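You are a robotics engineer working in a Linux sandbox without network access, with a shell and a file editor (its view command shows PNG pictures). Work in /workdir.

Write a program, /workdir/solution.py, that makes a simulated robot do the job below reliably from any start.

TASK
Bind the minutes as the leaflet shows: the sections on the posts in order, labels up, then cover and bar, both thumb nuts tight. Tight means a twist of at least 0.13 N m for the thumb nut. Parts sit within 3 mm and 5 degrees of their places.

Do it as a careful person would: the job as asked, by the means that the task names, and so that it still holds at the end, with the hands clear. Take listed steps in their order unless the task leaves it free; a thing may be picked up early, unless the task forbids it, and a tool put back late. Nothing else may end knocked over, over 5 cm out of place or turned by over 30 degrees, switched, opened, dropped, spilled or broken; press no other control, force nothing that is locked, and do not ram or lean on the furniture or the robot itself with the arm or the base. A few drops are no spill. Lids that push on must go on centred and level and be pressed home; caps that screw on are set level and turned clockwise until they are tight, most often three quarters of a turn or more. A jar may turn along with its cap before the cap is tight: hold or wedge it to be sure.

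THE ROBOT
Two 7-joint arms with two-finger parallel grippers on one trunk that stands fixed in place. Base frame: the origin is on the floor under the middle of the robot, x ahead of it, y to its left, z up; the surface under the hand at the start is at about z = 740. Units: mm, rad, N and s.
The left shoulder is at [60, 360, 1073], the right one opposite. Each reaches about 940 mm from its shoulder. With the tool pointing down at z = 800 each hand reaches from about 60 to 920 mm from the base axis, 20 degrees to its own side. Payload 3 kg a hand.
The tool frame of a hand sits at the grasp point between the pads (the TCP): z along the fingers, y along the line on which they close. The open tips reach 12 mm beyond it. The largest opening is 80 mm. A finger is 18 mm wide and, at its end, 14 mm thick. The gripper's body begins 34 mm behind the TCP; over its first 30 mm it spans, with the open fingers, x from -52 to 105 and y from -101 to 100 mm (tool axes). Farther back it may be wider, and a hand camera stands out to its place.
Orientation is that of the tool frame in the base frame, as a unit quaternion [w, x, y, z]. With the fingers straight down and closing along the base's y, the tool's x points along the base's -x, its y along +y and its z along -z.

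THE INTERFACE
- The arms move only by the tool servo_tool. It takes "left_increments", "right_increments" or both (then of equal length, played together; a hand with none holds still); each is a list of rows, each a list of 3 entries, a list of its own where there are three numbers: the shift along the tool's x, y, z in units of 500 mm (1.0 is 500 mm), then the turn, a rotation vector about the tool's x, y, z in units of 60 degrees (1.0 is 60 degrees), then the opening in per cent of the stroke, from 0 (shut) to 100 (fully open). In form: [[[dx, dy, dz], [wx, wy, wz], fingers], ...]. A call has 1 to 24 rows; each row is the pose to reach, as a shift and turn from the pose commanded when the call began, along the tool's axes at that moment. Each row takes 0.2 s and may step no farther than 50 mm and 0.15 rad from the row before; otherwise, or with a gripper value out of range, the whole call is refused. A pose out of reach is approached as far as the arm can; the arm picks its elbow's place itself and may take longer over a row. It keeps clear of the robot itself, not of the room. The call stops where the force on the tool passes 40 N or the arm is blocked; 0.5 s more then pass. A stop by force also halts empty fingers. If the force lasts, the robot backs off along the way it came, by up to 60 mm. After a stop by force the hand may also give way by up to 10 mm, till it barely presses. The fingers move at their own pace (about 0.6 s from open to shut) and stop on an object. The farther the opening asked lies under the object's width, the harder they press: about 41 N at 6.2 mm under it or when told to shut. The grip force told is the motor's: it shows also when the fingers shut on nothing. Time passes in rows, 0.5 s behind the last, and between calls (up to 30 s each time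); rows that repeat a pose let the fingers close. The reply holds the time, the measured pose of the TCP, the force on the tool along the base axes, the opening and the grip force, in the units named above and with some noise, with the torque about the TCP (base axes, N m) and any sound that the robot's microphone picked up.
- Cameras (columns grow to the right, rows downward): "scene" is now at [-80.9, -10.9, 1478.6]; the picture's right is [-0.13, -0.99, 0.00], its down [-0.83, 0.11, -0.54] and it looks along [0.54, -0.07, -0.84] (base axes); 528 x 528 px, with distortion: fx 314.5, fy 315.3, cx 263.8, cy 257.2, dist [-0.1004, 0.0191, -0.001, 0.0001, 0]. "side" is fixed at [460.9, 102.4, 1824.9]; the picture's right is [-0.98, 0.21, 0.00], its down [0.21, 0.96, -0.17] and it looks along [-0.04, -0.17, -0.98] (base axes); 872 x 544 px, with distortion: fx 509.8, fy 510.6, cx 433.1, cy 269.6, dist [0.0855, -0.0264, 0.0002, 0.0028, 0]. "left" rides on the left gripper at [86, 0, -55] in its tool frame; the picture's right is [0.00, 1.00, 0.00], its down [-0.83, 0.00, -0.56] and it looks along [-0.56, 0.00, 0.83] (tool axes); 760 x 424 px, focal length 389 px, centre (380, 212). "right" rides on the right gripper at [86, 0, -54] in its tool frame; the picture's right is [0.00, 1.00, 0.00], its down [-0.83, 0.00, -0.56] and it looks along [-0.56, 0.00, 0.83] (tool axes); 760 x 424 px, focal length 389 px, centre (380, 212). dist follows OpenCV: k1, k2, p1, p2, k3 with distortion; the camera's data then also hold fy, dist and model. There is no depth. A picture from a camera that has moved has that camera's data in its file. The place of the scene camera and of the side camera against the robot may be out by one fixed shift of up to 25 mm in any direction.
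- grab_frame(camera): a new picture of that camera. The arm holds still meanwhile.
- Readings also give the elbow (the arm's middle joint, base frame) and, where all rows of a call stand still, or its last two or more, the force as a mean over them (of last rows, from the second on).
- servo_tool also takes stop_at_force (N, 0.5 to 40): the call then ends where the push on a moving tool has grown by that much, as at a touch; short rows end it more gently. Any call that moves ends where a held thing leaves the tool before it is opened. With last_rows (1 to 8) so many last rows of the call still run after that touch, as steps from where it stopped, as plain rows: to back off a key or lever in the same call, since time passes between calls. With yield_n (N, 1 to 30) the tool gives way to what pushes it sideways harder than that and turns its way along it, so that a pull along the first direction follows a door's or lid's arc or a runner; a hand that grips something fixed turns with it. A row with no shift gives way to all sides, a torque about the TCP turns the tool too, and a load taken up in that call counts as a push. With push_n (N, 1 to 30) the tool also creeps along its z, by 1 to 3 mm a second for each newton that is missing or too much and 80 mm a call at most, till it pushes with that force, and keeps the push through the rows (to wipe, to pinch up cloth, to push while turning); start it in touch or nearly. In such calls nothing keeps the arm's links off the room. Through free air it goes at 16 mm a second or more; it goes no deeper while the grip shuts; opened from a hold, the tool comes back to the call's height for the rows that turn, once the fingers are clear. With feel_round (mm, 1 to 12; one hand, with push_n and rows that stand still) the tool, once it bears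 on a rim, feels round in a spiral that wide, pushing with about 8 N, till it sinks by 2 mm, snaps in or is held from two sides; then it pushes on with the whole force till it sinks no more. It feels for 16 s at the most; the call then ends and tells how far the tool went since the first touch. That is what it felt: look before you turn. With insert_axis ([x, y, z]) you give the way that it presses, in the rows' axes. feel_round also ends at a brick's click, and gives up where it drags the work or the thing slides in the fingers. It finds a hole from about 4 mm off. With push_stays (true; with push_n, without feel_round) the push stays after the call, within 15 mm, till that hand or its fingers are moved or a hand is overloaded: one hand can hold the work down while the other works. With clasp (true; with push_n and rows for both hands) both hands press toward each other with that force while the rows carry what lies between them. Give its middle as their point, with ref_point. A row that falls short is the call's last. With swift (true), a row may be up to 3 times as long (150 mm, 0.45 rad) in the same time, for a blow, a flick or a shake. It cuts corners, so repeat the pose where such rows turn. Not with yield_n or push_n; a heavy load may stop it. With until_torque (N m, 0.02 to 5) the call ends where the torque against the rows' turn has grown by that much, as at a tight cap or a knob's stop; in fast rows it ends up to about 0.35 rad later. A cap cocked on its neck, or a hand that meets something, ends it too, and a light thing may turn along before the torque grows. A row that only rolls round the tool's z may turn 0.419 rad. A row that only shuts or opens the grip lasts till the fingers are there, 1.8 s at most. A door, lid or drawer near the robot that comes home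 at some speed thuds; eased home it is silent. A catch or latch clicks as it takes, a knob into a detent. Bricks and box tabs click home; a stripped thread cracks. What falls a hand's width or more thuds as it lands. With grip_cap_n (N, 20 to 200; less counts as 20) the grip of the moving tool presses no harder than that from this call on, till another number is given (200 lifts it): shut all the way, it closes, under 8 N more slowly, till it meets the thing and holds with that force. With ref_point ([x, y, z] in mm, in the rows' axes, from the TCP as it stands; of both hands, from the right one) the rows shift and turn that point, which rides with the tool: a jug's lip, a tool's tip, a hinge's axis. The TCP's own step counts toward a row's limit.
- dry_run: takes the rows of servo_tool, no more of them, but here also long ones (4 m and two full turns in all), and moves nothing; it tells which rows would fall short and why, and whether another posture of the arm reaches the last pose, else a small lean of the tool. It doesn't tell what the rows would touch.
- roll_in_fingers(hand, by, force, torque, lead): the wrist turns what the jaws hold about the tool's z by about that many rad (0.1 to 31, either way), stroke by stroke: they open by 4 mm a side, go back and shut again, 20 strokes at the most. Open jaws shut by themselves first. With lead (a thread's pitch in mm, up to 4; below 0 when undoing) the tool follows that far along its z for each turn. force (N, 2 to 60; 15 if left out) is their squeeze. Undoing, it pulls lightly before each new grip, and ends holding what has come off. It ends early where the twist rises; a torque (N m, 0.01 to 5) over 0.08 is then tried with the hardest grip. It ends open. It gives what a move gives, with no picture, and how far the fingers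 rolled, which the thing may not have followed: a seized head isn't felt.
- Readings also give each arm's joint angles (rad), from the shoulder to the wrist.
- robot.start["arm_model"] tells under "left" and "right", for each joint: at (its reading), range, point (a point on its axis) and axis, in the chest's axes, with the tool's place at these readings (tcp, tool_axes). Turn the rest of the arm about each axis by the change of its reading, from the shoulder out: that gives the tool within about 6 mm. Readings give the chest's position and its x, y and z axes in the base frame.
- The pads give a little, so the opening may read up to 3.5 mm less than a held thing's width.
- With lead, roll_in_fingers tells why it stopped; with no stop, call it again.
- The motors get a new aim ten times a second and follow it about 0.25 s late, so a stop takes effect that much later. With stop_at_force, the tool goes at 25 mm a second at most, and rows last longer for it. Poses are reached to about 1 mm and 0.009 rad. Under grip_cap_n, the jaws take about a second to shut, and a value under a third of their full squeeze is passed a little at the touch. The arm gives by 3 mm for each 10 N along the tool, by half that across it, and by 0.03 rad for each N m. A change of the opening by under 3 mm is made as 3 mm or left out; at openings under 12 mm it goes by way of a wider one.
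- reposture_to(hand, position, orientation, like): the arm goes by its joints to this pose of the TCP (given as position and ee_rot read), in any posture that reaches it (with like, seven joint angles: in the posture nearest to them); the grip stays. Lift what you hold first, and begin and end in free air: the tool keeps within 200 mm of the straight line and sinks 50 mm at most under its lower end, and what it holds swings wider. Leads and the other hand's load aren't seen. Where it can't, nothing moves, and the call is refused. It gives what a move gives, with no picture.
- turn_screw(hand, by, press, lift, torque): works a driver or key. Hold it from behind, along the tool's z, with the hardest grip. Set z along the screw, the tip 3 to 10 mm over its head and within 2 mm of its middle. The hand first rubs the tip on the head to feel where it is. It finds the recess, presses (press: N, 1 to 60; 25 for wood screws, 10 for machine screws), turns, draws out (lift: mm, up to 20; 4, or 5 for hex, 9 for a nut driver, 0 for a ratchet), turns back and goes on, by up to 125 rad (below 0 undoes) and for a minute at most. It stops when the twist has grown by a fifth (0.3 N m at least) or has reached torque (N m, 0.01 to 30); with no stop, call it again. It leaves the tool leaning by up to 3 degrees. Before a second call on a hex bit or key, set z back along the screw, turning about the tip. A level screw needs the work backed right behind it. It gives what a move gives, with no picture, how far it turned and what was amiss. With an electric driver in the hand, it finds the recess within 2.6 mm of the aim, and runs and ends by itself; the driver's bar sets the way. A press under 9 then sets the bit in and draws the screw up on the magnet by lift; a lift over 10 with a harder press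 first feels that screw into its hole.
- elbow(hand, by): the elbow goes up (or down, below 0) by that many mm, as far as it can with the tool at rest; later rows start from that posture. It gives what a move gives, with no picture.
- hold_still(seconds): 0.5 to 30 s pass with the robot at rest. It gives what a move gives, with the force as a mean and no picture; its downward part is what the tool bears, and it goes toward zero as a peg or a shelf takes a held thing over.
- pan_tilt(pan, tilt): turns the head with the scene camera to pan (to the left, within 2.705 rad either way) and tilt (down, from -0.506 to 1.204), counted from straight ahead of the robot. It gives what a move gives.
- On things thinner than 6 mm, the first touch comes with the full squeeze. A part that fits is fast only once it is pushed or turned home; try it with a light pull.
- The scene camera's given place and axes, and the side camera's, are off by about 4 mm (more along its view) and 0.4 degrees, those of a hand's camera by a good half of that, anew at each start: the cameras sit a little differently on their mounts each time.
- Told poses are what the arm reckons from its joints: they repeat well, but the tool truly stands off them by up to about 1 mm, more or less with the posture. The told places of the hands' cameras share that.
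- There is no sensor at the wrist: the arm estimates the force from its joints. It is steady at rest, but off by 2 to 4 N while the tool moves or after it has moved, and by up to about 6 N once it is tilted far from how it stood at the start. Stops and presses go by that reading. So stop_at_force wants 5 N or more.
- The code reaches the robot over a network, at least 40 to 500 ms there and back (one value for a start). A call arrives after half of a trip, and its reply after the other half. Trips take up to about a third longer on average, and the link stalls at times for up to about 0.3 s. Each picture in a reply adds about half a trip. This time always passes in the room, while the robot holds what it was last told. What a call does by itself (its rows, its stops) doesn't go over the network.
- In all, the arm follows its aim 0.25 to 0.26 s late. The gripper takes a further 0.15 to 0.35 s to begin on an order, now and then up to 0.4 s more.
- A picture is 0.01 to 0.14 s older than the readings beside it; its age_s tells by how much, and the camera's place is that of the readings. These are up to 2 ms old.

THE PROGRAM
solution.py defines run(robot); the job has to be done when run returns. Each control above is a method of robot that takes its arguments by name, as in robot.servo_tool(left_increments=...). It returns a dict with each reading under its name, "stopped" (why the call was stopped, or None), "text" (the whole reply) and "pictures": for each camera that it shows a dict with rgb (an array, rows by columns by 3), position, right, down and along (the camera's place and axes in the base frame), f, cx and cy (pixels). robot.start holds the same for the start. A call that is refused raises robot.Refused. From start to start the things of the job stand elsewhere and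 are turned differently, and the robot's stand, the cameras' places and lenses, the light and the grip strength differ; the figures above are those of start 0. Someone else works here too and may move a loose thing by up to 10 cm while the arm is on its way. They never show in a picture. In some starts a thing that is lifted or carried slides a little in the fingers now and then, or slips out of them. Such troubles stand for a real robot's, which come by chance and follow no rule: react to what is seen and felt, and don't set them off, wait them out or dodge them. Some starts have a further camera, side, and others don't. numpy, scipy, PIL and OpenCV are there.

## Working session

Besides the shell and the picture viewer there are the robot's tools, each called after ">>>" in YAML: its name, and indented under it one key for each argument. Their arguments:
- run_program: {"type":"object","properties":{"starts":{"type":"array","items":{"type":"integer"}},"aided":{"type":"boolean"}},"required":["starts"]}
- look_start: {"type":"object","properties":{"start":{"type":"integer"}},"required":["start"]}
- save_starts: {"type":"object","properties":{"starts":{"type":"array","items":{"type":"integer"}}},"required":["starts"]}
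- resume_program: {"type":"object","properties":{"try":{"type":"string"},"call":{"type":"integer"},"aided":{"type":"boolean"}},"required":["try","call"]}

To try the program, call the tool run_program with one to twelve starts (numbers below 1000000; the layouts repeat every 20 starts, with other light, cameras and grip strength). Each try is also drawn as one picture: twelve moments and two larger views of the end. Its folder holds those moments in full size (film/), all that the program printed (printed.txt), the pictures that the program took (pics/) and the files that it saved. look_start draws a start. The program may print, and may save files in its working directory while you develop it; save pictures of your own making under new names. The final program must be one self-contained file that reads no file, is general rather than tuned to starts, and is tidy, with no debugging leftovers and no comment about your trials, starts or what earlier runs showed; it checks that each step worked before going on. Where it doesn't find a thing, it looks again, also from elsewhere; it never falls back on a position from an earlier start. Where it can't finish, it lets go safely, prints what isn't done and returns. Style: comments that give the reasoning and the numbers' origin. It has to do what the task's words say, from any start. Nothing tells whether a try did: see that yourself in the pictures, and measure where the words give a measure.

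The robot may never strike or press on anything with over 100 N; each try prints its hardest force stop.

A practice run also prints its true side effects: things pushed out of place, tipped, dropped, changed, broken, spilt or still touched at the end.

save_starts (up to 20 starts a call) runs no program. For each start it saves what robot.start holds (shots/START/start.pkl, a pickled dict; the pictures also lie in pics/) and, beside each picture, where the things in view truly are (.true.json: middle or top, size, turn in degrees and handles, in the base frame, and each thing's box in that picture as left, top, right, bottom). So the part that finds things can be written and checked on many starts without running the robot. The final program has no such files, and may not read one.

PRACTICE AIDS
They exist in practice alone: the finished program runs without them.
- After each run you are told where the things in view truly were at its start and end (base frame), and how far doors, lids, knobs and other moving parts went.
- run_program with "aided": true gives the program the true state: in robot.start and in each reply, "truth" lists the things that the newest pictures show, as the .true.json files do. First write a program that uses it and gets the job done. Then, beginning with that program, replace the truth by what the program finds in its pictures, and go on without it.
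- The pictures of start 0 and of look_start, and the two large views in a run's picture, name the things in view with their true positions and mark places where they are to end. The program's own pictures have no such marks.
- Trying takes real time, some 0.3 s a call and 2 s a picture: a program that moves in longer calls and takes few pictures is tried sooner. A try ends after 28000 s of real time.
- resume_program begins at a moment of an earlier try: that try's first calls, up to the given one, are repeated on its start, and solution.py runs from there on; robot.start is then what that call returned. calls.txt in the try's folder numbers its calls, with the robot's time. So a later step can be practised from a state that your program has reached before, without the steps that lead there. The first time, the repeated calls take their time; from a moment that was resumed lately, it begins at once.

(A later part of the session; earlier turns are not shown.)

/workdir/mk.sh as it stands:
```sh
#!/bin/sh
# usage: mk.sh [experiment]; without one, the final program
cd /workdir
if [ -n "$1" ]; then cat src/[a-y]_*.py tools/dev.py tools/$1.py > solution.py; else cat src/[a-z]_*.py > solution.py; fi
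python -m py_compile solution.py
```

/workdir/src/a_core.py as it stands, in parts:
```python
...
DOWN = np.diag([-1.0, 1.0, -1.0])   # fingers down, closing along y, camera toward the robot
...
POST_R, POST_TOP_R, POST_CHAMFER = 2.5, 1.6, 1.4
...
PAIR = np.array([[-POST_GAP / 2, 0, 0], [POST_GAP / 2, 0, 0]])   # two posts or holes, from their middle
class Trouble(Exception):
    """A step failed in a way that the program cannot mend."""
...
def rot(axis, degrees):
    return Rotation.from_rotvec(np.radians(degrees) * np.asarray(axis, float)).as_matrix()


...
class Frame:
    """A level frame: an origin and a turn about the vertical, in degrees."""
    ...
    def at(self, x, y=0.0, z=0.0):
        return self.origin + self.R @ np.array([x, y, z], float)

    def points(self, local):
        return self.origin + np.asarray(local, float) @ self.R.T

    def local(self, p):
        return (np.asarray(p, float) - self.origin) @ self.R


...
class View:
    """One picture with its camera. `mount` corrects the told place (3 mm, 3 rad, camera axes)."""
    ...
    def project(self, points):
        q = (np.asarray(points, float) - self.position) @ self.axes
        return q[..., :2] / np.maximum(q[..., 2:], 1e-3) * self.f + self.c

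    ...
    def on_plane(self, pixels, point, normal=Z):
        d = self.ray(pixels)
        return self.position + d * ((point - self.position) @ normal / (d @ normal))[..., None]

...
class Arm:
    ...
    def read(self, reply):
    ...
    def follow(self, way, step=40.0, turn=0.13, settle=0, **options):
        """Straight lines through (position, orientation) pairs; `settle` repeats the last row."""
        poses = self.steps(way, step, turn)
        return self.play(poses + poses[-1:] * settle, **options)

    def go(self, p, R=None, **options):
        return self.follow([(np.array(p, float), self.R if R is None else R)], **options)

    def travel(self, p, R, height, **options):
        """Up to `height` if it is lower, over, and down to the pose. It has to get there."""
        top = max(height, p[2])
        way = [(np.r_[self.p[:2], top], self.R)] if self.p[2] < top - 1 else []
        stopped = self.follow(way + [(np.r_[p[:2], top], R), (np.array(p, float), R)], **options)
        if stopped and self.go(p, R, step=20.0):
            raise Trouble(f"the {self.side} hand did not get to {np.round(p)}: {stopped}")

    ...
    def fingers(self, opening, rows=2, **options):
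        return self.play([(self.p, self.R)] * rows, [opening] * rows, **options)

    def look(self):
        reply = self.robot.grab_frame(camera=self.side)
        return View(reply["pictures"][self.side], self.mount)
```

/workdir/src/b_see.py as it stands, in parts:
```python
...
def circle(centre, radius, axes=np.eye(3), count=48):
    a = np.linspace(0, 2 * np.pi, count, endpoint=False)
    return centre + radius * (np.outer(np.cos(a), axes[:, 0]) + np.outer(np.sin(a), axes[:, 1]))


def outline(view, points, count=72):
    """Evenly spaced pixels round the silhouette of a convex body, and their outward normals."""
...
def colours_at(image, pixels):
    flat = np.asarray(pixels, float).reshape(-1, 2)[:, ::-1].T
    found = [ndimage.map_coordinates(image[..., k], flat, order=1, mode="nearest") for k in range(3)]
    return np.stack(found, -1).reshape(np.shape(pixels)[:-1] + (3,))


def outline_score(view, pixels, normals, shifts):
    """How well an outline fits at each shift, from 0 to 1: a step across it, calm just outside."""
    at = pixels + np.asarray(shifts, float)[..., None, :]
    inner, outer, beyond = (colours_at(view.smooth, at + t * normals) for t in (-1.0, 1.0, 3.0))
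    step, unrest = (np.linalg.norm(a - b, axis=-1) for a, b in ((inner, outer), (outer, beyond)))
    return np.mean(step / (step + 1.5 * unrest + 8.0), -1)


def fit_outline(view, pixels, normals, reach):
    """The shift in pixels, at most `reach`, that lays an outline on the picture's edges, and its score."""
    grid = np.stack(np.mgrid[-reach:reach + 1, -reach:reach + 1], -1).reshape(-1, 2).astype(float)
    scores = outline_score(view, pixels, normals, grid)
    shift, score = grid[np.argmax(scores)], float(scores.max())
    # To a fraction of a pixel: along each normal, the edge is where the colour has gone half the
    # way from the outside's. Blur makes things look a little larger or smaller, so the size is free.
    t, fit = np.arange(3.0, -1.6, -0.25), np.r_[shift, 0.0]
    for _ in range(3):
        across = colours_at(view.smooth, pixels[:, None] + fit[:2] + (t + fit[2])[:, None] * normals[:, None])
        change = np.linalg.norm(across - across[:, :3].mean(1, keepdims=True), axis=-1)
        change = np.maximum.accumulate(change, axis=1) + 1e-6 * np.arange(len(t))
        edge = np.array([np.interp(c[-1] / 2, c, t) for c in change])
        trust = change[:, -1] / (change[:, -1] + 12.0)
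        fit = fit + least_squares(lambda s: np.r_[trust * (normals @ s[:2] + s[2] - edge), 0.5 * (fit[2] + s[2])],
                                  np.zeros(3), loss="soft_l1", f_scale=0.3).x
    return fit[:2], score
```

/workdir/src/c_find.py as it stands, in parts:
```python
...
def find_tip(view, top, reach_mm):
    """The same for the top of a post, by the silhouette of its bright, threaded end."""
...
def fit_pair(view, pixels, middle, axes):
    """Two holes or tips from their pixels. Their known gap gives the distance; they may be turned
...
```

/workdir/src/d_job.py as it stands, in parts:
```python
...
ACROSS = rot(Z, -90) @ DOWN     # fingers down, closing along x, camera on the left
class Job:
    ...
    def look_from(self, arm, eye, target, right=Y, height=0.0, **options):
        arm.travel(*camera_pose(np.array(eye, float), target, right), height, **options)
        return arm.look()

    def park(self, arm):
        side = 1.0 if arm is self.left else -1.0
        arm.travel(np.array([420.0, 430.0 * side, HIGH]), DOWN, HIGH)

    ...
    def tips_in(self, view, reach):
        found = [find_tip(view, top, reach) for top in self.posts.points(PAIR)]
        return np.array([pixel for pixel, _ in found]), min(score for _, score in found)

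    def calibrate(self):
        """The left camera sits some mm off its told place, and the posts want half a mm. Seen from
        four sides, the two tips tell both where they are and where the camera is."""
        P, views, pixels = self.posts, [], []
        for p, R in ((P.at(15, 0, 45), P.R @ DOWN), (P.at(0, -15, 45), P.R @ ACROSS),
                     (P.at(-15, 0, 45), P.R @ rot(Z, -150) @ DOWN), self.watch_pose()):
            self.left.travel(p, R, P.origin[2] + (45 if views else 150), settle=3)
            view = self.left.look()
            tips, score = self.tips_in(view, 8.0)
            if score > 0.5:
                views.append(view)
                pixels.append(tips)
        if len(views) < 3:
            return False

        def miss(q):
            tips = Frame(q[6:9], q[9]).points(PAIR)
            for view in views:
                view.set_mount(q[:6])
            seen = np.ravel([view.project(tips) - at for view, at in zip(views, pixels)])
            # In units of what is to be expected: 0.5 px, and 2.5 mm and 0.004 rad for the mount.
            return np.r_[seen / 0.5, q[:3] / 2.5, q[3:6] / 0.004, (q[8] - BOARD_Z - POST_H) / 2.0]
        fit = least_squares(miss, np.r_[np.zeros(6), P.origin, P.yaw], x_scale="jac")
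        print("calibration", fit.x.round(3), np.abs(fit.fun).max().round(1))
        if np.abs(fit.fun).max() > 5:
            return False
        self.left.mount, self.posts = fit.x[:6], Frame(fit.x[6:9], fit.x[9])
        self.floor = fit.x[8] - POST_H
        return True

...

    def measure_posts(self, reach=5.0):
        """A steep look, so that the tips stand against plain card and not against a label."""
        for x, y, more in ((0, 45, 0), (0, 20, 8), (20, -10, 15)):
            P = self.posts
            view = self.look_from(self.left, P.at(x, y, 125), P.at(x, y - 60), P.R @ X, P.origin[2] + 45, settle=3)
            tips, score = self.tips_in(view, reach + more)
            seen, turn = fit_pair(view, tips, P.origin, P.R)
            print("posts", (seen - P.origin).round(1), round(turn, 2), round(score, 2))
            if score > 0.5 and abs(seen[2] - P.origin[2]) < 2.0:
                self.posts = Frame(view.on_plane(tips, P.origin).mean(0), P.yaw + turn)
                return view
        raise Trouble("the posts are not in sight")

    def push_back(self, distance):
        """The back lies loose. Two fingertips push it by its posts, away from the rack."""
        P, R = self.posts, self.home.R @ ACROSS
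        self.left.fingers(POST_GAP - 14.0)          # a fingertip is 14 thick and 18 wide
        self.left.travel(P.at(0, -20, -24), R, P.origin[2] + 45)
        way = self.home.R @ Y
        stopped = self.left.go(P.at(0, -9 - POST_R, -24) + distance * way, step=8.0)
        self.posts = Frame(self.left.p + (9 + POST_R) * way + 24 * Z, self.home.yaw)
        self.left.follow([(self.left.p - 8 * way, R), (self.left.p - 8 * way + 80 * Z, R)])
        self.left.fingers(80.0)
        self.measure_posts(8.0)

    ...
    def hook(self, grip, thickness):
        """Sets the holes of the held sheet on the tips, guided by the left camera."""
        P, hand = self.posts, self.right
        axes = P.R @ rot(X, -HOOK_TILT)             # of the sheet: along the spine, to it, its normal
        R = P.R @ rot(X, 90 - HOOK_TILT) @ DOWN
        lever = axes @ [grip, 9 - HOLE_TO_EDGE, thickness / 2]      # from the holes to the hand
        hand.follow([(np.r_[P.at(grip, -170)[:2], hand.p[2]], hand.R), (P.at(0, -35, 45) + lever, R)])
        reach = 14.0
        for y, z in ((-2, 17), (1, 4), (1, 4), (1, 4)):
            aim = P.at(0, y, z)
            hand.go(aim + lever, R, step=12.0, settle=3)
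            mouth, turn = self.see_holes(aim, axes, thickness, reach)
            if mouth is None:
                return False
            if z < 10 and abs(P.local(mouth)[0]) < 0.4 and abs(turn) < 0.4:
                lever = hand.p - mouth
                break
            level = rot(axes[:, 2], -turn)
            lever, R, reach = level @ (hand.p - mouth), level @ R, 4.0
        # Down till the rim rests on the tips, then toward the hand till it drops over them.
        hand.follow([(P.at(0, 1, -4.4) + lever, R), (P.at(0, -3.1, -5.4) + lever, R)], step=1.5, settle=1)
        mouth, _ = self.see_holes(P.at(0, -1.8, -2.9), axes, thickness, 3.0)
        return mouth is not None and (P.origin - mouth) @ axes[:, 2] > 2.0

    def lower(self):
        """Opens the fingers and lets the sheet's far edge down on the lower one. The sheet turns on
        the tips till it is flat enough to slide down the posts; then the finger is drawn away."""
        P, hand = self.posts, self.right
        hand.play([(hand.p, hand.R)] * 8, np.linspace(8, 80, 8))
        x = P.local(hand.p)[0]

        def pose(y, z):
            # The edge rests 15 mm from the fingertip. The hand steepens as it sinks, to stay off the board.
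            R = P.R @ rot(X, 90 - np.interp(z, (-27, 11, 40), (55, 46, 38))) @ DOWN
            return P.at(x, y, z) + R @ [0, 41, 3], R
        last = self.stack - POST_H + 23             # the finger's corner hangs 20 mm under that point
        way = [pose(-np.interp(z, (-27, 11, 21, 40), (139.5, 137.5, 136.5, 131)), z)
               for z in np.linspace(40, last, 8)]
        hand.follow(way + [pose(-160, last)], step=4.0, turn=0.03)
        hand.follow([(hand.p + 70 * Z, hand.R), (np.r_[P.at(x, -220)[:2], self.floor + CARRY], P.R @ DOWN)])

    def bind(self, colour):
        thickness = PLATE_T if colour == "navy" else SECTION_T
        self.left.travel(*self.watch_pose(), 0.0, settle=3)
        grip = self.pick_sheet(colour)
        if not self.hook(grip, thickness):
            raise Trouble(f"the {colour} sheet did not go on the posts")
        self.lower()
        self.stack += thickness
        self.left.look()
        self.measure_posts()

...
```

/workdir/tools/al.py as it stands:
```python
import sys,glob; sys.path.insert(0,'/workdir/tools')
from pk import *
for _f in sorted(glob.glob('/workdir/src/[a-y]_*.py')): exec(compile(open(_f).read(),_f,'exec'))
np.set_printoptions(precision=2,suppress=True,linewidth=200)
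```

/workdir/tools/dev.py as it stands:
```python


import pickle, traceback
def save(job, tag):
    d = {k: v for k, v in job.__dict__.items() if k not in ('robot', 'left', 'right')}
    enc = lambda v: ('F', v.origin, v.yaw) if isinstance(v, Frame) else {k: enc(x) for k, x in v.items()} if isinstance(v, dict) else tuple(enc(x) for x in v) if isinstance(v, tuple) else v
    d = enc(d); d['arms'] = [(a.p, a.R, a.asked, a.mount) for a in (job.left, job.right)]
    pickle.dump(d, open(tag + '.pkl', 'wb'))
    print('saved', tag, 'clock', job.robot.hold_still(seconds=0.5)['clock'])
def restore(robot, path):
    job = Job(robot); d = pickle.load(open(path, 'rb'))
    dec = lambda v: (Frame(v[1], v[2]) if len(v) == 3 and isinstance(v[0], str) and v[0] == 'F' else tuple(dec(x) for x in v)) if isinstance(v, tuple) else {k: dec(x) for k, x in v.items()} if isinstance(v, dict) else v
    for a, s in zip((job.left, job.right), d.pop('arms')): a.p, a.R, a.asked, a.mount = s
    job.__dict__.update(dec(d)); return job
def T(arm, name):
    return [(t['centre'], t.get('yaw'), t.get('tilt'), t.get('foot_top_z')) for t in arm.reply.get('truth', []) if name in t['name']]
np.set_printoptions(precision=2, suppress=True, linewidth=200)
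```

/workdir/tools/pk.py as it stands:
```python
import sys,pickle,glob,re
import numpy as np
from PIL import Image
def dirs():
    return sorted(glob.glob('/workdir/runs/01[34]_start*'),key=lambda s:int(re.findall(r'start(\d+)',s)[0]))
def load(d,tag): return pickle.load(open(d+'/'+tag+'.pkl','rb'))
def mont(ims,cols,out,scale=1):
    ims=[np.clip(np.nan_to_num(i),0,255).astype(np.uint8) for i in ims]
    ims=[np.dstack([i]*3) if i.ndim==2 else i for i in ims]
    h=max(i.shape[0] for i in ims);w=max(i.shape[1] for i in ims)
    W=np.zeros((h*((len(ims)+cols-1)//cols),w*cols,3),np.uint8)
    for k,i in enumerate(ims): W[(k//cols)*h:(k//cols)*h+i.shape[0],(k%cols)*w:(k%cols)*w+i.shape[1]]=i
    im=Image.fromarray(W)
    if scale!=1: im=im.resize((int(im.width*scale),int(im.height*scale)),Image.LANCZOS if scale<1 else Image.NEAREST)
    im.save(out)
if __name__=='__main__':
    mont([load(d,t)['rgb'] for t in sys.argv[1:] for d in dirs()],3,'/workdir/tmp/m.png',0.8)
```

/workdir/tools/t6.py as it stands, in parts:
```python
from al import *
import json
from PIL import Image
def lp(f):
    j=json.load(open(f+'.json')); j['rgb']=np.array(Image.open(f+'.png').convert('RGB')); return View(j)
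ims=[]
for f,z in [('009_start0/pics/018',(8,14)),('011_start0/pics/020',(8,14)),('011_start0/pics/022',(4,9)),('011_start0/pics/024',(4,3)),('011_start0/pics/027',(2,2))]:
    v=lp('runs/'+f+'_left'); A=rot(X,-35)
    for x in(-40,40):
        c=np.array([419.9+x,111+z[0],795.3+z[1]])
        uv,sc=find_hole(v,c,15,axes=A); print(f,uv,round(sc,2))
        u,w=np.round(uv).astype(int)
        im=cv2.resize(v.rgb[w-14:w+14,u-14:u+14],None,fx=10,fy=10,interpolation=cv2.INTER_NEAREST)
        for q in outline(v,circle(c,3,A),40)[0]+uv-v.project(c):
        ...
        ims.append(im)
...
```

View /workdir/tmp/m.png

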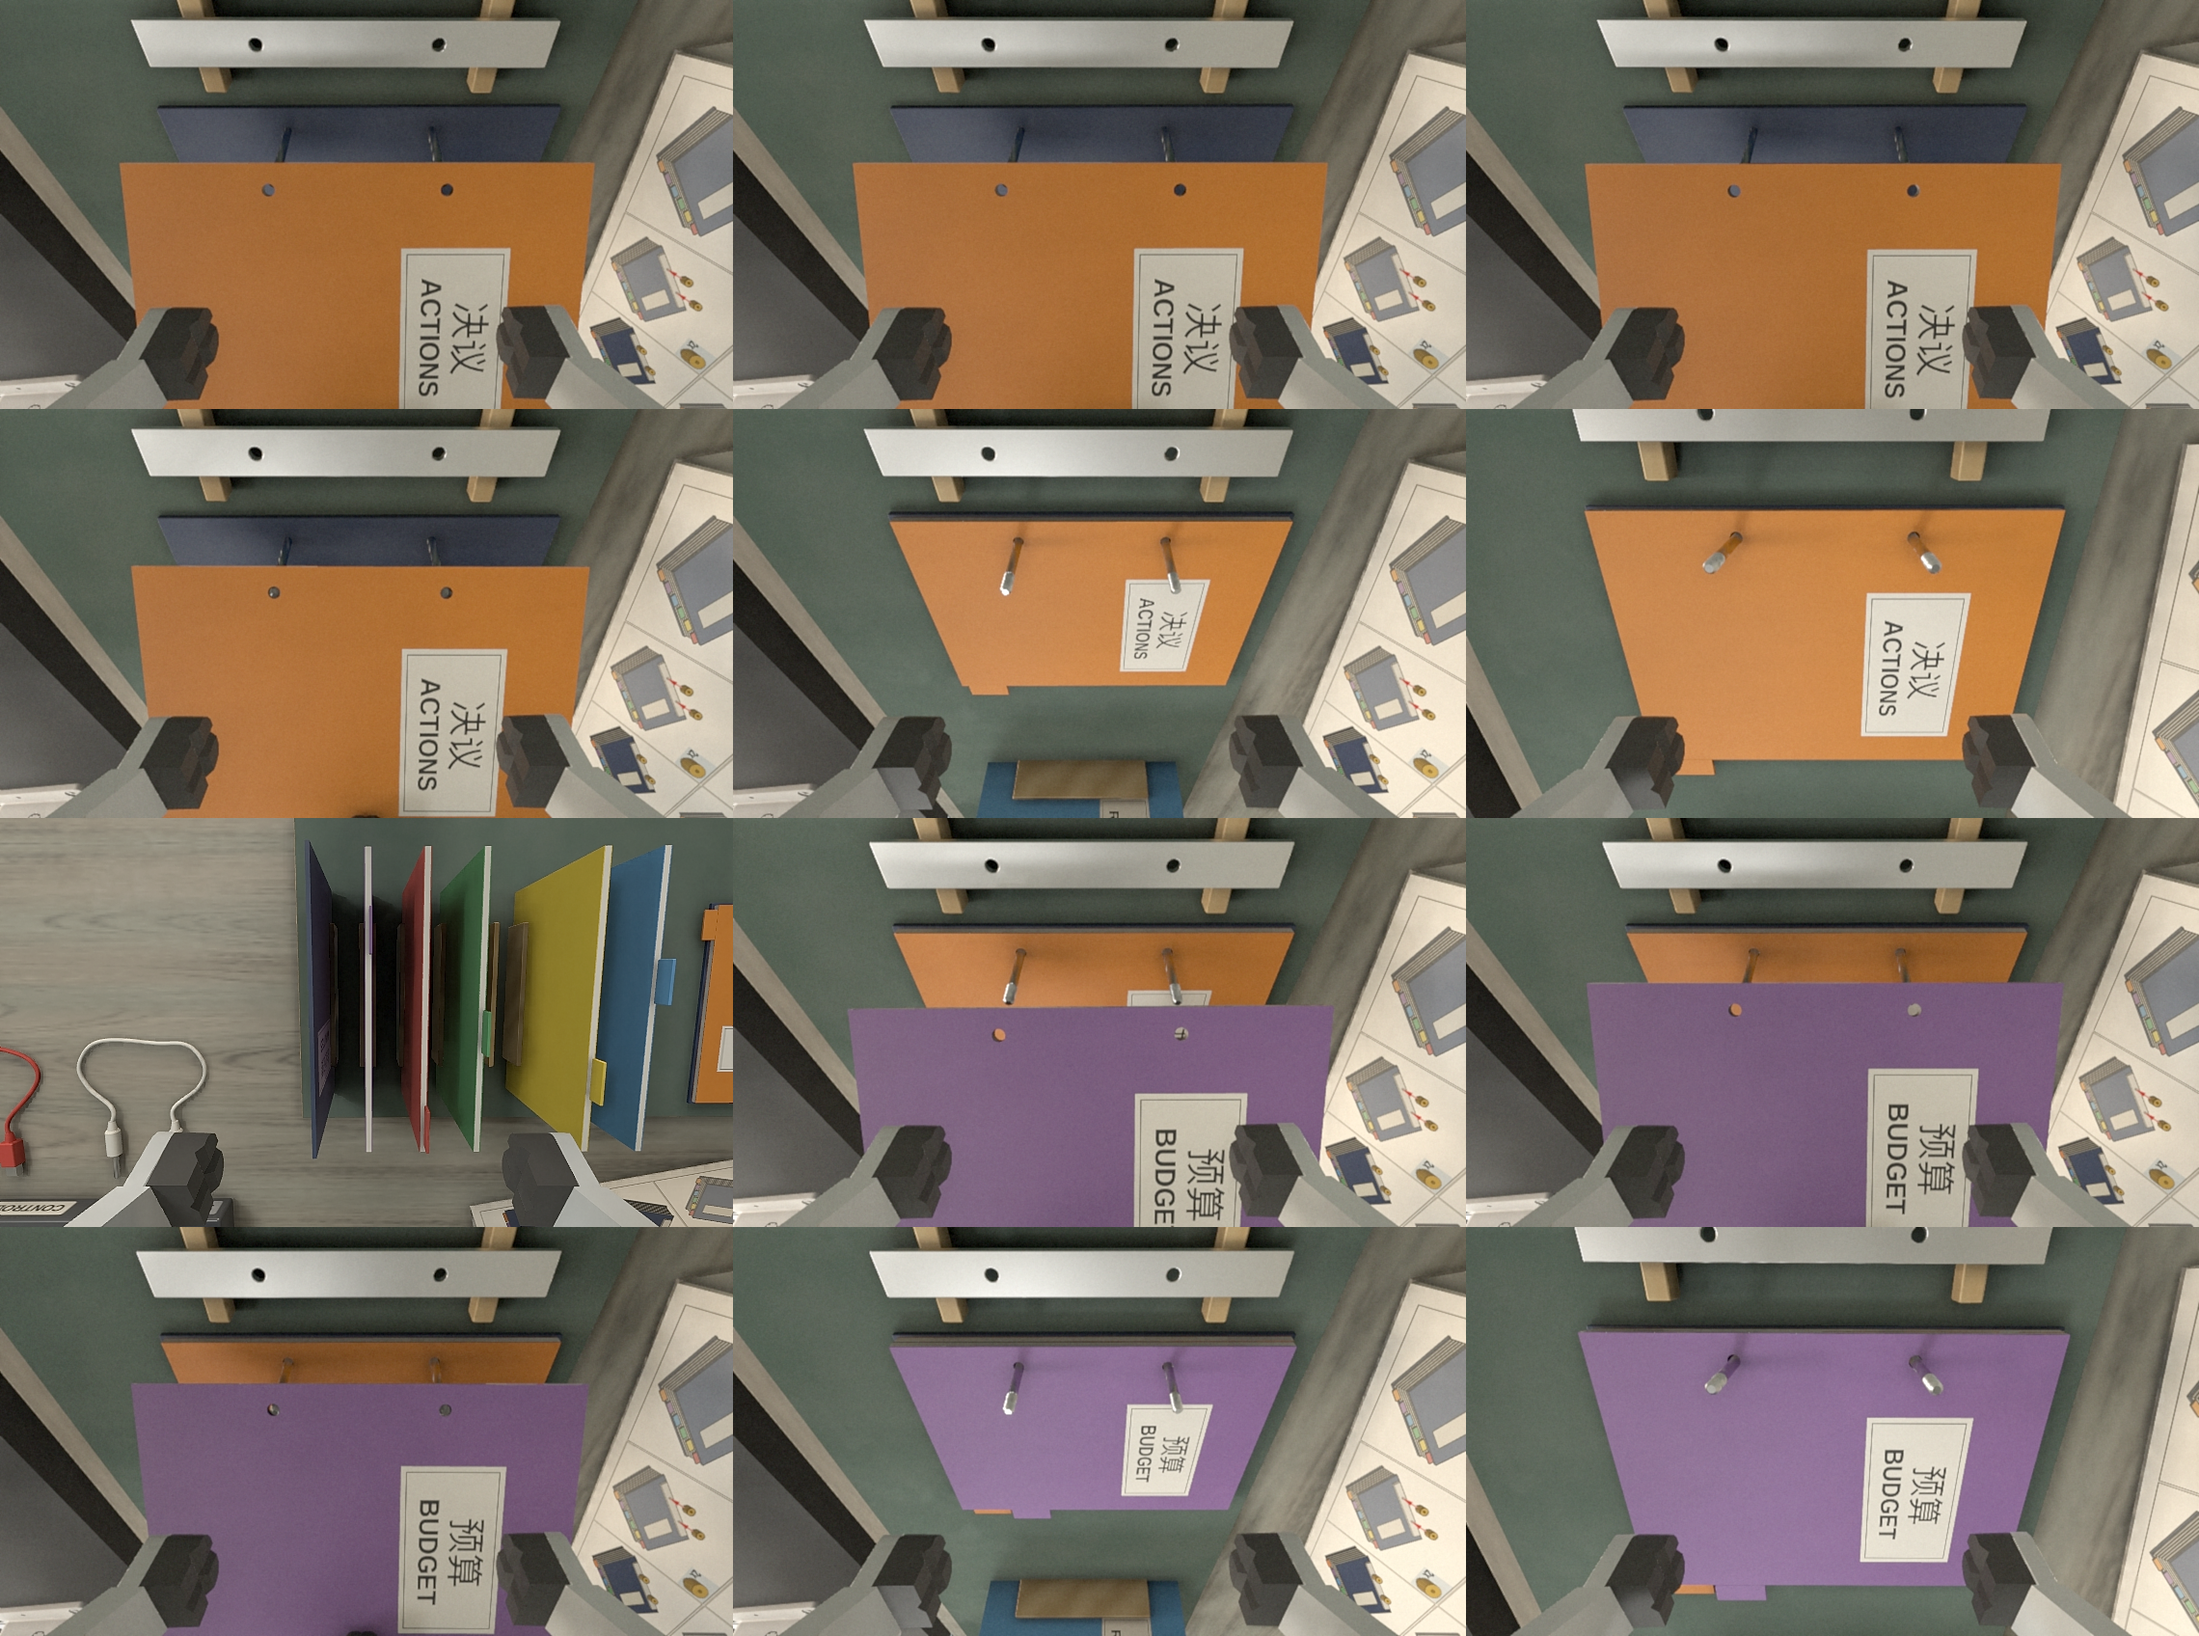

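```bash
cd /workdir; cat >> tools/al.py <<'E'
import json
from PIL import Image
def lp(f,mount=np.zeros(6)):
    f=f.replace('.png',''); j=json.load(open(f+'.json')); j['rgb']=np.array(Image.open(f+'.png').convert('RGB')); return View(j,mount)
def overlay(v,uv,pts,half=(20,25),k=6):
    u,w=np.round(uv).astype(int)
    im=cv2.resize(np.pad(v.rgb,((80,80),(80,80),(0,0)))[w+80-half[1]:w+80+half[1],u+80-half[0]:u+80+half[0]],None,fx=k,fy=k,interpolation=cv2.INTER_NEAREST)
    for q in pts: cv2.circle(im,tuple(np.round((q-[u-half[0],w-half[1]]+.5)*k).astype(int).tolist()),1,(0,255,255),-1)
    return im
def tipline(v,top,uv):
    body=np.vstack([circle(top,POST_TOP_R),circle(top-POST_CHAMFER*Z,POST_R),circle(top-8*Z,POST_R)])
    return outline(v,body,40)[0]+uv-v.project(top)
E
cat > tools/t9.py <<'E'
from al import *
d=pickle.load(open('runs/015_start0/prepared.pkl','rb')); P=Frame(*d['posts'][1:]); m=d['arms'][0][3]
ims=[]
for n in ['033','064','067','093','096']:
    v=lp('runs/015_start0/pics/%s_left'%n,m); o=[]
    for top in P.points(PAIR):
        uv,sc=find_tip(v,top,4); o+=[(v.on_plane(uv,top)-top)[:2],round(sc,2)]
        ims.append(overlay(v,uv,tipline(v,top,uv)))
    print(n,*o)
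mont(ims,6,'tmp/m.png')
E
python tools/t9.py
```

```text
033 [ 0.03 -0.01] 0.71 [-0.01 -0.01] 0.69
064 [-0.58  1.09] 0.67 [-0.39  0.9 ] 0.73
067 [-0.41  1.25] 0.59 [-0.64  1.24] 0.6
093 [-0.17  1.84] 0.7 [-0.23  1.94] 0.7
096 [-0.43  1.45] 0.58 [-1.66  3.12] 0.65
```

View /workdir/tmp/m.png

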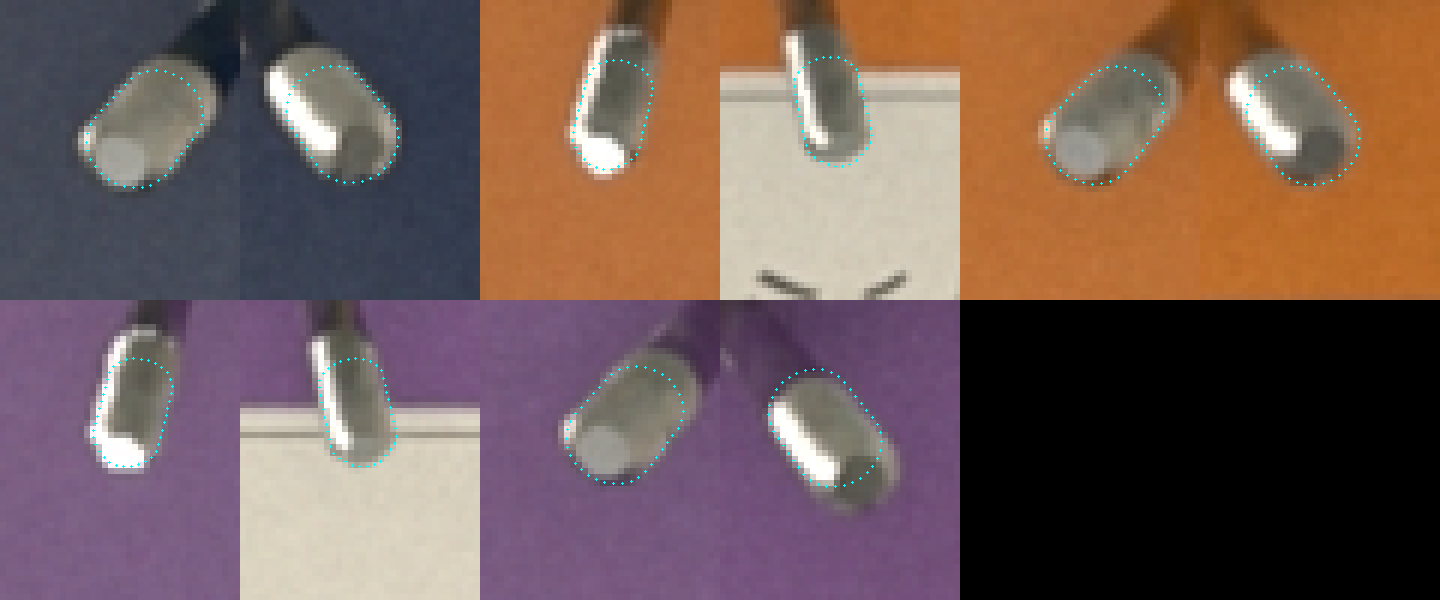

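```bash
cd /workdir; python - <<'E'
s=open('src/b_see.py').read()
a=s.index('    inner, outer, beyond = ');b=s.index('def fit_outline')
s=s[:a]+'''    inner, outer, near, far = (colours_at(view.smooth, at + t * normals) for t in (-1.0, 1.0, 3.0, 8.0))
    step, *unrest = (np.linalg.norm(outer - other, axis=-1) for other in (inner, near, far))
    return np.mean(step / (step + 0.8 * sum(unrest) + 8.0), -1)


'''+s[b:]
open('src/b_see.py','w').write(s)
s=open('src/d_job.py').read()
a=s.index('    def measure_posts');b=s.index('    def push_back')
s=s[:a]+'''    def measure_posts(self, reach=4.0):
        """Follows the posts as the loose binder shifts. The tips' gap has to give their known height."""
        for x, y, more in ((0, 118, 0), (0, 60, 4), (30, 100, 10), (-30, 80, 20)):
            P = self.posts
            view = self.look_from(self.left, P.at(x, y, 130), P.at(x, y - 130 * (y / 118) ** 0.5), P.R @ X,
                                  P.origin[2] + 45, settle=3)
            tips, score = self.tips_in(view, reach + more)
            seen, turn = fit_pair(view, tips, P.origin, P.R)
            print("posts", (seen - P.origin).round(1), round(turn, 2), round(score, 2))
            if score > 0.45 and abs(seen[2] - P.origin[2]) < 1.2:
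                self.posts = Frame(view.on_plane(tips, P.origin).mean(0), P.yaw + turn)
                return view
        raise Trouble("the posts are not in sight")

'''+s[b:]
s=s.replace('''            if z < 10 and abs(P.local(mouth)[0]) < 0.4 and abs(turn) < 0.4:
                lever = hand.p - mouth
                break
            level = rot(axes[:, 2], -turn)
            lever, R, reach = level @ (hand.p - mouth), level @ R, 4.0
''','''            level = rot(axes[:, 2], -turn if abs(turn) > 0.3 else 0.0)
            lever, R, reach = level @ (hand.p - mouth), level @ R, 5.0
            if z < 10 and abs(P.local(mouth)[0]) < 1.0 and abs(turn) < 0.6:
                break
''')
s=s.replace("P.at(x, -220)","P.at(x, -330)").replace('''        self.left.look()
        self.measure_posts()''','''        self.measure_posts()''')
open('src/d_job.py','w').write(s)
E
python tools/t9.py; python tools/t3.py | tail -n 1; python tools/t6.py; ./mk.sh x1
```

```text
033 [ 0.03 -0.01] 0.7 [-0.01  0.  ] 0.68
064 [-0.58  1.09] 0.65 [-0.42  0.9 ] 0.69
067 [-0.41  1.25] 0.57 [-0.64  1.24] 0.58
093 [-0.17  1.84] 0.69 [-0.23  1.94] 0.64
096 [-0.43  1.45] 0.56 [-0.28  1.43] 0.6
0.2783568003597431
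009_start0/pics/018 [279.79 214.61] 0.59
009_start0/pics/018 [468.93 214.12] 0.69
011_start0/pics/020 [279.66 214.16] 0.6
011_start0/pics/020 [468.64 214.09] 0.65
011_start0/pics/022 [279.41 196.3 ] 0.61
011_start0/pics/022 [463.31 195.14] 0.7
011_start0/pics/024 [284.1  185.51] 0.68
011_start0/pics/024 [464.54 185.14] 0.66
011_start0/pics/027 [285.48 188.57] 0.67
011_start0/pics/027 [462.94 188.26] 0.64
```

>>> run_program:
  starts: [0]

```text
start 0: the program ran to its end; ended at 304 s after 183 calls; force stops 0; side effects: none; picture: runs/016_start0/film.png
truly, at the start (base frame, mm): orange section middle [408.0, -268.0, 829.0], turned 41.0 degrees; purple section middle [408.0, -385.0, 829.0], turned 40.0 degrees; blue section middle [408.0, -190.0, 829.0], turned 40.0 degrees; green section middle [408.0, -307.0, 829.0], turned 39.0 degrees; yellow section middle [408.0, -229.0, 829.0], turned 38.0 degrees; red section middle [408.0, -346.0, 829.0], turned 38.0 degrees; binder cover middle [408.0, -424.0, 825.0], turned -52.0 degrees; clamp bar middle [418.0, 160.0, 763.0], turned -90.0 degrees; thumb nut middle [484.0, 328.0, 756.0], turned 1.0 degrees; thumb nut middle [319.0, 235.0, 756.0], turned 61.0 degrees; binder back middle [423.0, -30.0, 774.0], turned -90.0 degrees; binder leaflet middle [715.0, -41.0, 873.0], turned -79.0 degrees; binding board middle [388.0, -50.0, 764.0], turned -90.0 degrees; white lead middle [494.0, -640.0, 743.0]; white plug middle [585.0, -604.0, 747.0], turned -90.0 degrees; white plug middle [585.0, -676.0, 747.0], turned -90.0 degrees
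truly, at the end (base frame, mm): orange section middle [423.0, 40.0, 755.0], turned -90.0 degrees; purple section middle [422.0, 40.0, 760.0], turned -90.0 degrees; blue section middle [422.0, 40.0, 765.0], turned -90.0 degrees; green section middle [422.0, 40.0, 770.0], turned -90.0 degrees; yellow section middle [423.0, 40.0, 775.0], turned -90.0 degrees; red section middle [422.0, 40.0, 780.0], turned -90.0 degrees; binder cover middle [422.0, 46.0, 784.0], turned -90.0 degrees; clamp bar middle [418.0, 160.0, 763.0], turned -90.0 degrees; thumb nut middle [484.0, 328.0, 756.0], turned 0.0 degrees; thumb nut middle [319.0, 235.0, 756.0], turned 61.0 degrees; binder back middle [423.0, 46.0, 774.0], turned -90.0 degrees; binding board middle [388.0, -50.0, 764.0], turned -90.0 degrees; binder leaflet middle [715.0, -41.0, 873.0], turned -79.0 degrees
0, -156.0], [2.0, -194.0]] [ 4.  1.  8. 14. 10. 18.] (np.float64(-20.0), np.float64(50.0), np.float64(-88.0), np.float64(18.0), np.float64(84.0), np.float64(-50.0))
posts [ 0.4 -0.8  0.3] 0.35 0.71
saved prepared clock 44.6
--- orange
edge [ 0.  -0.5  0. ] 0.76
grip 4.8 [-0.3  1.1  0.8]
holes [-3.5 -4.2 15.5] [-3.5 -2.2 -1.5] 0.63 0.63 [ 2.2 -2.2 -1.2]
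holes [1.1 1.4 4. ] [ 1.1  0.4 -0. ] -0.15 0.63 [ 3.  -1.5 -1.3]
holes [0.1 1.6 3.7] [ 0.1  0.6 -0.3] -0.2 0.64 [ 3.5 -1.2 -1.3]
holes [-0.2 -1.5 -3. ] [-0.2  0.3 -0.1] -0.25 0.63 [ 1.6  1.4 -0.1]
posts [-0.5 -0.4 -0.4] -0.16 0.66
saved orange clock 83.8
--- purple
edge [0. 0. 0.] 0.78
grip 4.8 [-0.4  1.1  0.4]
holes [-2.4 -4.5 15. ] [-2.4 -2.5 -2. ] 0.73 0.59 [ 2.3 -0.4 -1.5]
holes [1.  0.7 4.3] [ 1.  -0.3  0.3] -0.17 0.6 [ 2.2 -1.2 -1.5]
holes [-0.5 -1.  -2.9] [-0.5  0.8  0. ] -0.22 0.59 [1.6 0.6 0.6]
posts [0.  1.2 0.2] 0.24 0.66
saved purple clock 122.0
--- blue
edge [-0.   0.5  0. ] 0.78
grip 4.8 [0.1 0.  0.1]
holes [-3.3 -3.8 15. ] [-3.3 -1.8 -2. ] 0.49 0.54 [ 1.1 -1.1 -1. ]
holes [-0.1  1.5  4.3] [-0.1  0.5  0.3] 0.05 0.53 [ 2.2 -1.  -1.2]
holes [-0.2 -0.4 -2.7] [-0.2  1.4  0.2] 0.04 0.64 [ 1.6  1.7 -0.7]
posts [0.1 0.2 0.5] -0.59 0.57
saved blue clock 158.7
--- green
edge [0. 0. 0.] 0.78
grip 4.8 [ 0.7  1.2 -0.7]
holes [-3.1 -4.  15.6] [-3.1 -2.  -1.4] 0.77 0.55 [ 3.1 -1.2 -1.7]
holes [0.6 0.5 3.7] [ 0.6 -0.5 -0.3] 0.11 0.54 [ 1.7 -1.3 -1. ]
holes [-0.6 -0.4 -2.8] [-0.6  1.4  0.1] 0.17 0.58 [1.9 1.8 1.3]
posts [0.4 0.  2.3] -2.47 0.59
posts [-0.2 -0.3 -0.1] 0.02 0.66
saved green clock 197.0
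--- yellow
edge [-0.   0.5  0. ] 0.77
grip 4.8 [-0.4 -1.1  0.5]
holes [-4.1 -4.6 14.7] [-4.1 -2.6 -2.3] 0.75 0.54 [ 2.8 -1.  -0.9]
holes [0.2 1.5 4.9] [0.2 0.5 0.9] -0.33 0.63 [ 1.5 -2.2 -0.2]
holes [ 0.1 -0.7 -3.2] [ 0.1  1.1 -0.3] 0.2 0.69 [2.  1.8 0.8]
posts [0.1 0.2 0.4] 0.21 0.56
saved yellow clock 231.8
--- red
edge [0. 0. 0.] 0.76
grip 4.8 [-0.2  0.4  1.6]
holes [-2.1 -4.9 14.5] [-2.1 -2.9 -2.5] 0.64 0.55 [ 1.7 -1.1 -0.2]
holes [0.1 1.4 4.8] [0.1 0.4 0.8] -0.05 0.53 [ 1.6  0.  -1.9]
holes [ 0.  -0.5 -2.9] [ 0.   1.3 -0. ] -0.15 0.56 [ 2.5  3.9 -2. ]
posts [-0.2  0.   0.1] -0.0 0.67
saved red clock 267.7
--- navy
edge [-0.   0.5  0. ] 0.65
grip 2.7 [0.8 2.2 1.6]
holes [-1.2 -4.3 15.5] [-1.2 -2.3 -1.5] 0.55 0.58 [ 1.2 -1.5 -0.5]
holes [0.  0.6 3.6] [ 0.  -0.4 -0.4] -0.27 0.58 [ 3.2 -0.9 -0.8]
holes [ 0.1 -0.7 -3.1] [ 0.1  1.1 -0.2] -0.01 0.65 [3.1 2.4 0.1]
posts [0.1 0.1 0.1] 0.12 0.69
saved navy clock 304.0
```

```bash
cd /workdir; cat > tools/t9.py <<'E'
from al import *
d=pickle.load(open('runs/016_start0/navy.pkl','rb')); P=Frame(*d['posts'][1:]); m=d['arms'][0][3]
ims=[]
fs=sorted(glob.glob('runs/016_start0/pics/*.png'))
keep=[f for f,g in zip(fs,fs[1:]+['right']) if 'right' in g and 'left' in f][2:]
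i=fs.index(keep[4]); keep.insert(4,fs[i-1])
for f in keep:
    v=lp(f,m); o=[]
    for top in P.points(PAIR):
        uv,sc=find_tip(v,top,4); o+=[(v.on_plane(uv,top)-top)[:2],round(sc,2)]
        ims.append(overlay(v,uv,tipline(v,top,uv)))
    print(f[-12:],*o)
mont(ims,6,'tmp/m.png')
E
python tools/t9.py; tail -n 2 runs/016_start0/calls.txt
cat > tools/x2.py <<'E'
def run(robot):
    job = restore(robot, '/workdir/runs/016_start0/navy.pkl'); L = job.left
    job.park(job.right)
    P = job.posts; R = job.home.R @ ACROSS
    L.travel(P.at(0, 14 + 9 + 8, -16), R, P.origin[2] + 45)
    s = L.go(job.home.at(0, 14 + 9, -16), step=8.0); print(s, L.force, T(L, 'back'))
    L.follow([(L.p + 8 * Y, R), (L.p + 8 * Y + 80 * Z, R)])
    job.posts = job.home; job.measure_posts(8.0); P = job.posts
    off = np.array([20, 0, 50.])
    def pair(view, F, find, reach):
        f = [find(view, q, reach) for q in F.points(PAIR)]; px = np.array([a for a, b in f])
        mid, turn = fit_pair(view, px, F.origin, F.R); print('pair', (mid - F.origin), turn, [b for a, b in f])
        q = view.on_plane(px, F.origin); d = q[1] - q[0]
        return Frame(q.mean(0), np.degrees(np.arctan2(d[1], d[0])))
    L.travel(P.origin + off, DOWN, 850, settle=3); P = pair(L.look(), P, find_tip, 3); print(P.origin, P.yaw, job.posts.origin)
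    B = job.bar
    L.asked = 36.0
    L.travel(B.origin + off, DOWN, 850, settle=3); B = pair(L.look(), B, find_hole, 5); print(B.origin, B.yaw)
    L.go(B.at(0, 0, 30), B.R @ DOWN); L.go(B.at(0, 0, 4.5), step=8, settle=3); print(L.p_now - L.p, L.force)
    L.fingers(0, 4); print(L.opening, L.p_now - L.p, L.force, T(L, 'bar')); g = B.local(L.p_now); g[1] = 0
    L.go(L.p + 70 * Z, step=15); L.look(); print(T(L, 'bar'))
    L.go(P.at(*g) + 30 * Z, P.R @ DOWN); L.go(P.at(*g) + 8 * Z, step=8, settle=3); L.look(); print(L.p_now - L.p, L.force, T(L, 'bar'), T(L, 'back'))
    s = L.go(P.at(*g) - 5 * Z, step=1.5, settle=1, stop_at_force=8); print(s, L.p_now - L.p, L.force, T(L, 'bar'), T(L, 'back')); L.look()
    L.fingers(36, 3); print(T(L, 'bar'))
    L.go(P.origin + off, DOWN); L.look(); job.posts = P
    job.measure_posts()
    save(job, 'bar')
E
./mk.sh x2
```

```text
033_left.png [ 0.52 -0.37] 0.7 [ 0.68 -0.15] 0.76
064_left.png [ 0.23 -0.25] 0.65 [-0.13 -0.15] 0.67
092_left.png [0.04 0.49] 0.72 [0.19 0.83] 0.65
118_left.png [0.04 0.67] 0.67 [0.41 0.12] 0.57
144_left.png [-0.08  0.33] 0.68 [ 0.45 -1.  ] 0.6
146_left.png [0.04 0.46] 0.65 [-0.05 -0.01] 0.67
170_left.png [0.01 0.19] 0.63 [0.21 0.  ] 0.56
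193_left.png [-0.07  0.12] 0.67 [-0.04 -0.06] 0.69
216_left.png [-0.03  0.  ] 0.7 [ 0.04 -0.01] 0.76
182 302.9 s grab_frame
183 304.0 s hold_still
```

View /workdir/tmp/m.png

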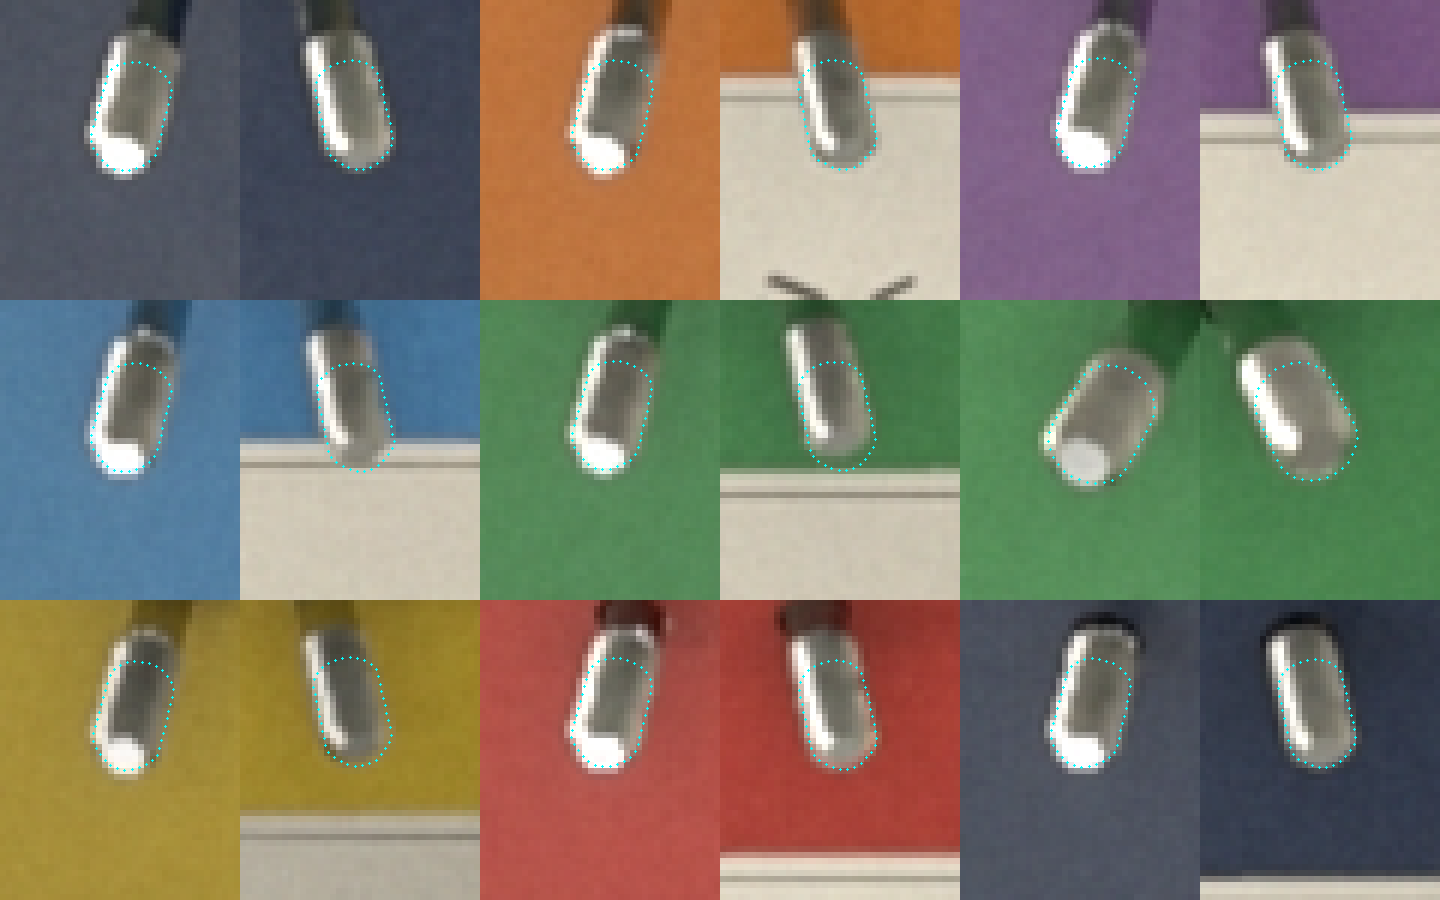

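>>> resume_program:
  try: "runs/016_start0"
  call: 183
  aided: true

```text
start 0: the program ran to its end; ended at 343 s after 28 calls; force stops 0; side effects: none; picture: runs/017_start0/film.png
truly, at the start (base frame, mm): orange section middle [408.0, -268.0, 829.0], turned 41.0 degrees; purple section middle [408.0, -385.0, 829.0], turned 40.0 degrees; blue section middle [408.0, -190.0, 829.0], turned 40.0 degrees; green section middle [408.0, -307.0, 829.0], turned 39.0 degrees; yellow section middle [408.0, -229.0, 829.0], turned 38.0 degrees; red section middle [408.0, -346.0, 829.0], turned 38.0 degrees; binder cover middle [408.0, -424.0, 825.0], turned -52.0 degrees; clamp bar middle [418.0, 160.0, 763.0], turned -90.0 degrees; thumb nut middle [484.0, 328.0, 756.0], turned 1.0 degrees; thumb nut middle [319.0, 235.0, 756.0], turned 61.0 degrees; binder back middle [423.0, -30.0, 774.0], turned -90.0 degrees; binder leaflet middle [715.0, -41.0, 873.0], turned -79.0 degrees; binding board middle [388.0, -50.0, 764.0], turned -90.0 degrees; white lead middle [494.0, -640.0, 743.0]; white plug middle [585.0, -604.0, 747.0], turned -90.0 degrees; white plug middle [585.0, -676.0, 747.0], turned -90.0 degrees
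truly, at the end (base frame, mm): orange section middle [424.0, -33.0, 755.0], turned -89.0 degrees; purple section middle [423.0, -33.0, 760.0], turned -89.0 degrees; blue section middle [423.0, -33.0, 765.0], turned -89.0 degrees; green section middle [424.0, -33.0, 770.0], turned -89.0 degrees; yellow section middle [424.0, -33.0, 775.0], turned -89.0 degrees; red section middle [424.0, -33.0, 780.0], turned -89.0 degrees; binder cover middle [424.0, -28.0, 784.0], turned -90.0 degrees; clamp bar middle [423.0, 34.0, 788.0], turned -89.0 degrees; thumb nut middle [484.0, 328.0, 756.0], turned 0.0 degrees; thumb nut middle [319.0, 235.0, 756.0], turned 61.0 degrees; binder back middle [424.0, -28.0, 774.0], turned -90.0 degrees; binding board middle [388.0, -50.0, 764.0], turned -90.0 degrees; binder leaflet middle [715.0, -41.0, 873.0], turned -79.0 degrees; white lead middle [494.0, -640.0, 743.0]; white plug middle [585.0, -604.0, 747.0], turned -90.0 degrees
None [-2.1  7.7  1.5] [([424.0, -27.0, 774.0], -90.0, 0, [749.0, 799.0])]
posts [0.5 2.5 0.1] 0.56 0.7
pair [-0.24 -0.08 -0.14] -0.048351461141586206 [0.6537162661552429, 0.7033143639564514]
[423.38  33.83 799.03] 0.8834505169076743 [423.71  33.91 799.03]
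pair [-0.67 -0.3  -0.28] -0.06575769752781449 [0.5258996486663818, 0.71134352684021]
[417.86 159.52 765.03] 0.36503550914706595
[-0.36  0.28 -0.23] [1.2 1.4 0.4]
18.9 [-0.36  0.18 -0.23] [1.1 1.4 0.3] [([418.0, 160.0, 763.0], -90.0, 0, [761.0, 765.0])]
[([418.0, 159.0, 833.0], -90.0, 0, [831.0, 835.0])]
[-0.12  0.47  0.2 ] [-0.8 -0.3  1.2] [([423.0, 34.0, 805.0], -89.0, 0, [803.0, 807.0])] [([424.0, -28.0, 774.0], -90.0, 0, [749.0, 799.0])]
None [-0.02  0.27  0.6 ] [ 0.2 -0.1  1.2] [([423.0, 34.0, 792.0], -89.0, 0, [790.0, 795.0])] [([424.0, -28.0, 774.0], -90.0, 0, [749.0, 799.0])]
[([423.0, 34.0, 788.0], -89.0, 0, [786.0, 790.0])]
posts [0.2 0.1 1.6] 0.58 0.61
posts [0.2 0.1 0.2] 0.19 0.58
saved bar clock 342.6
```

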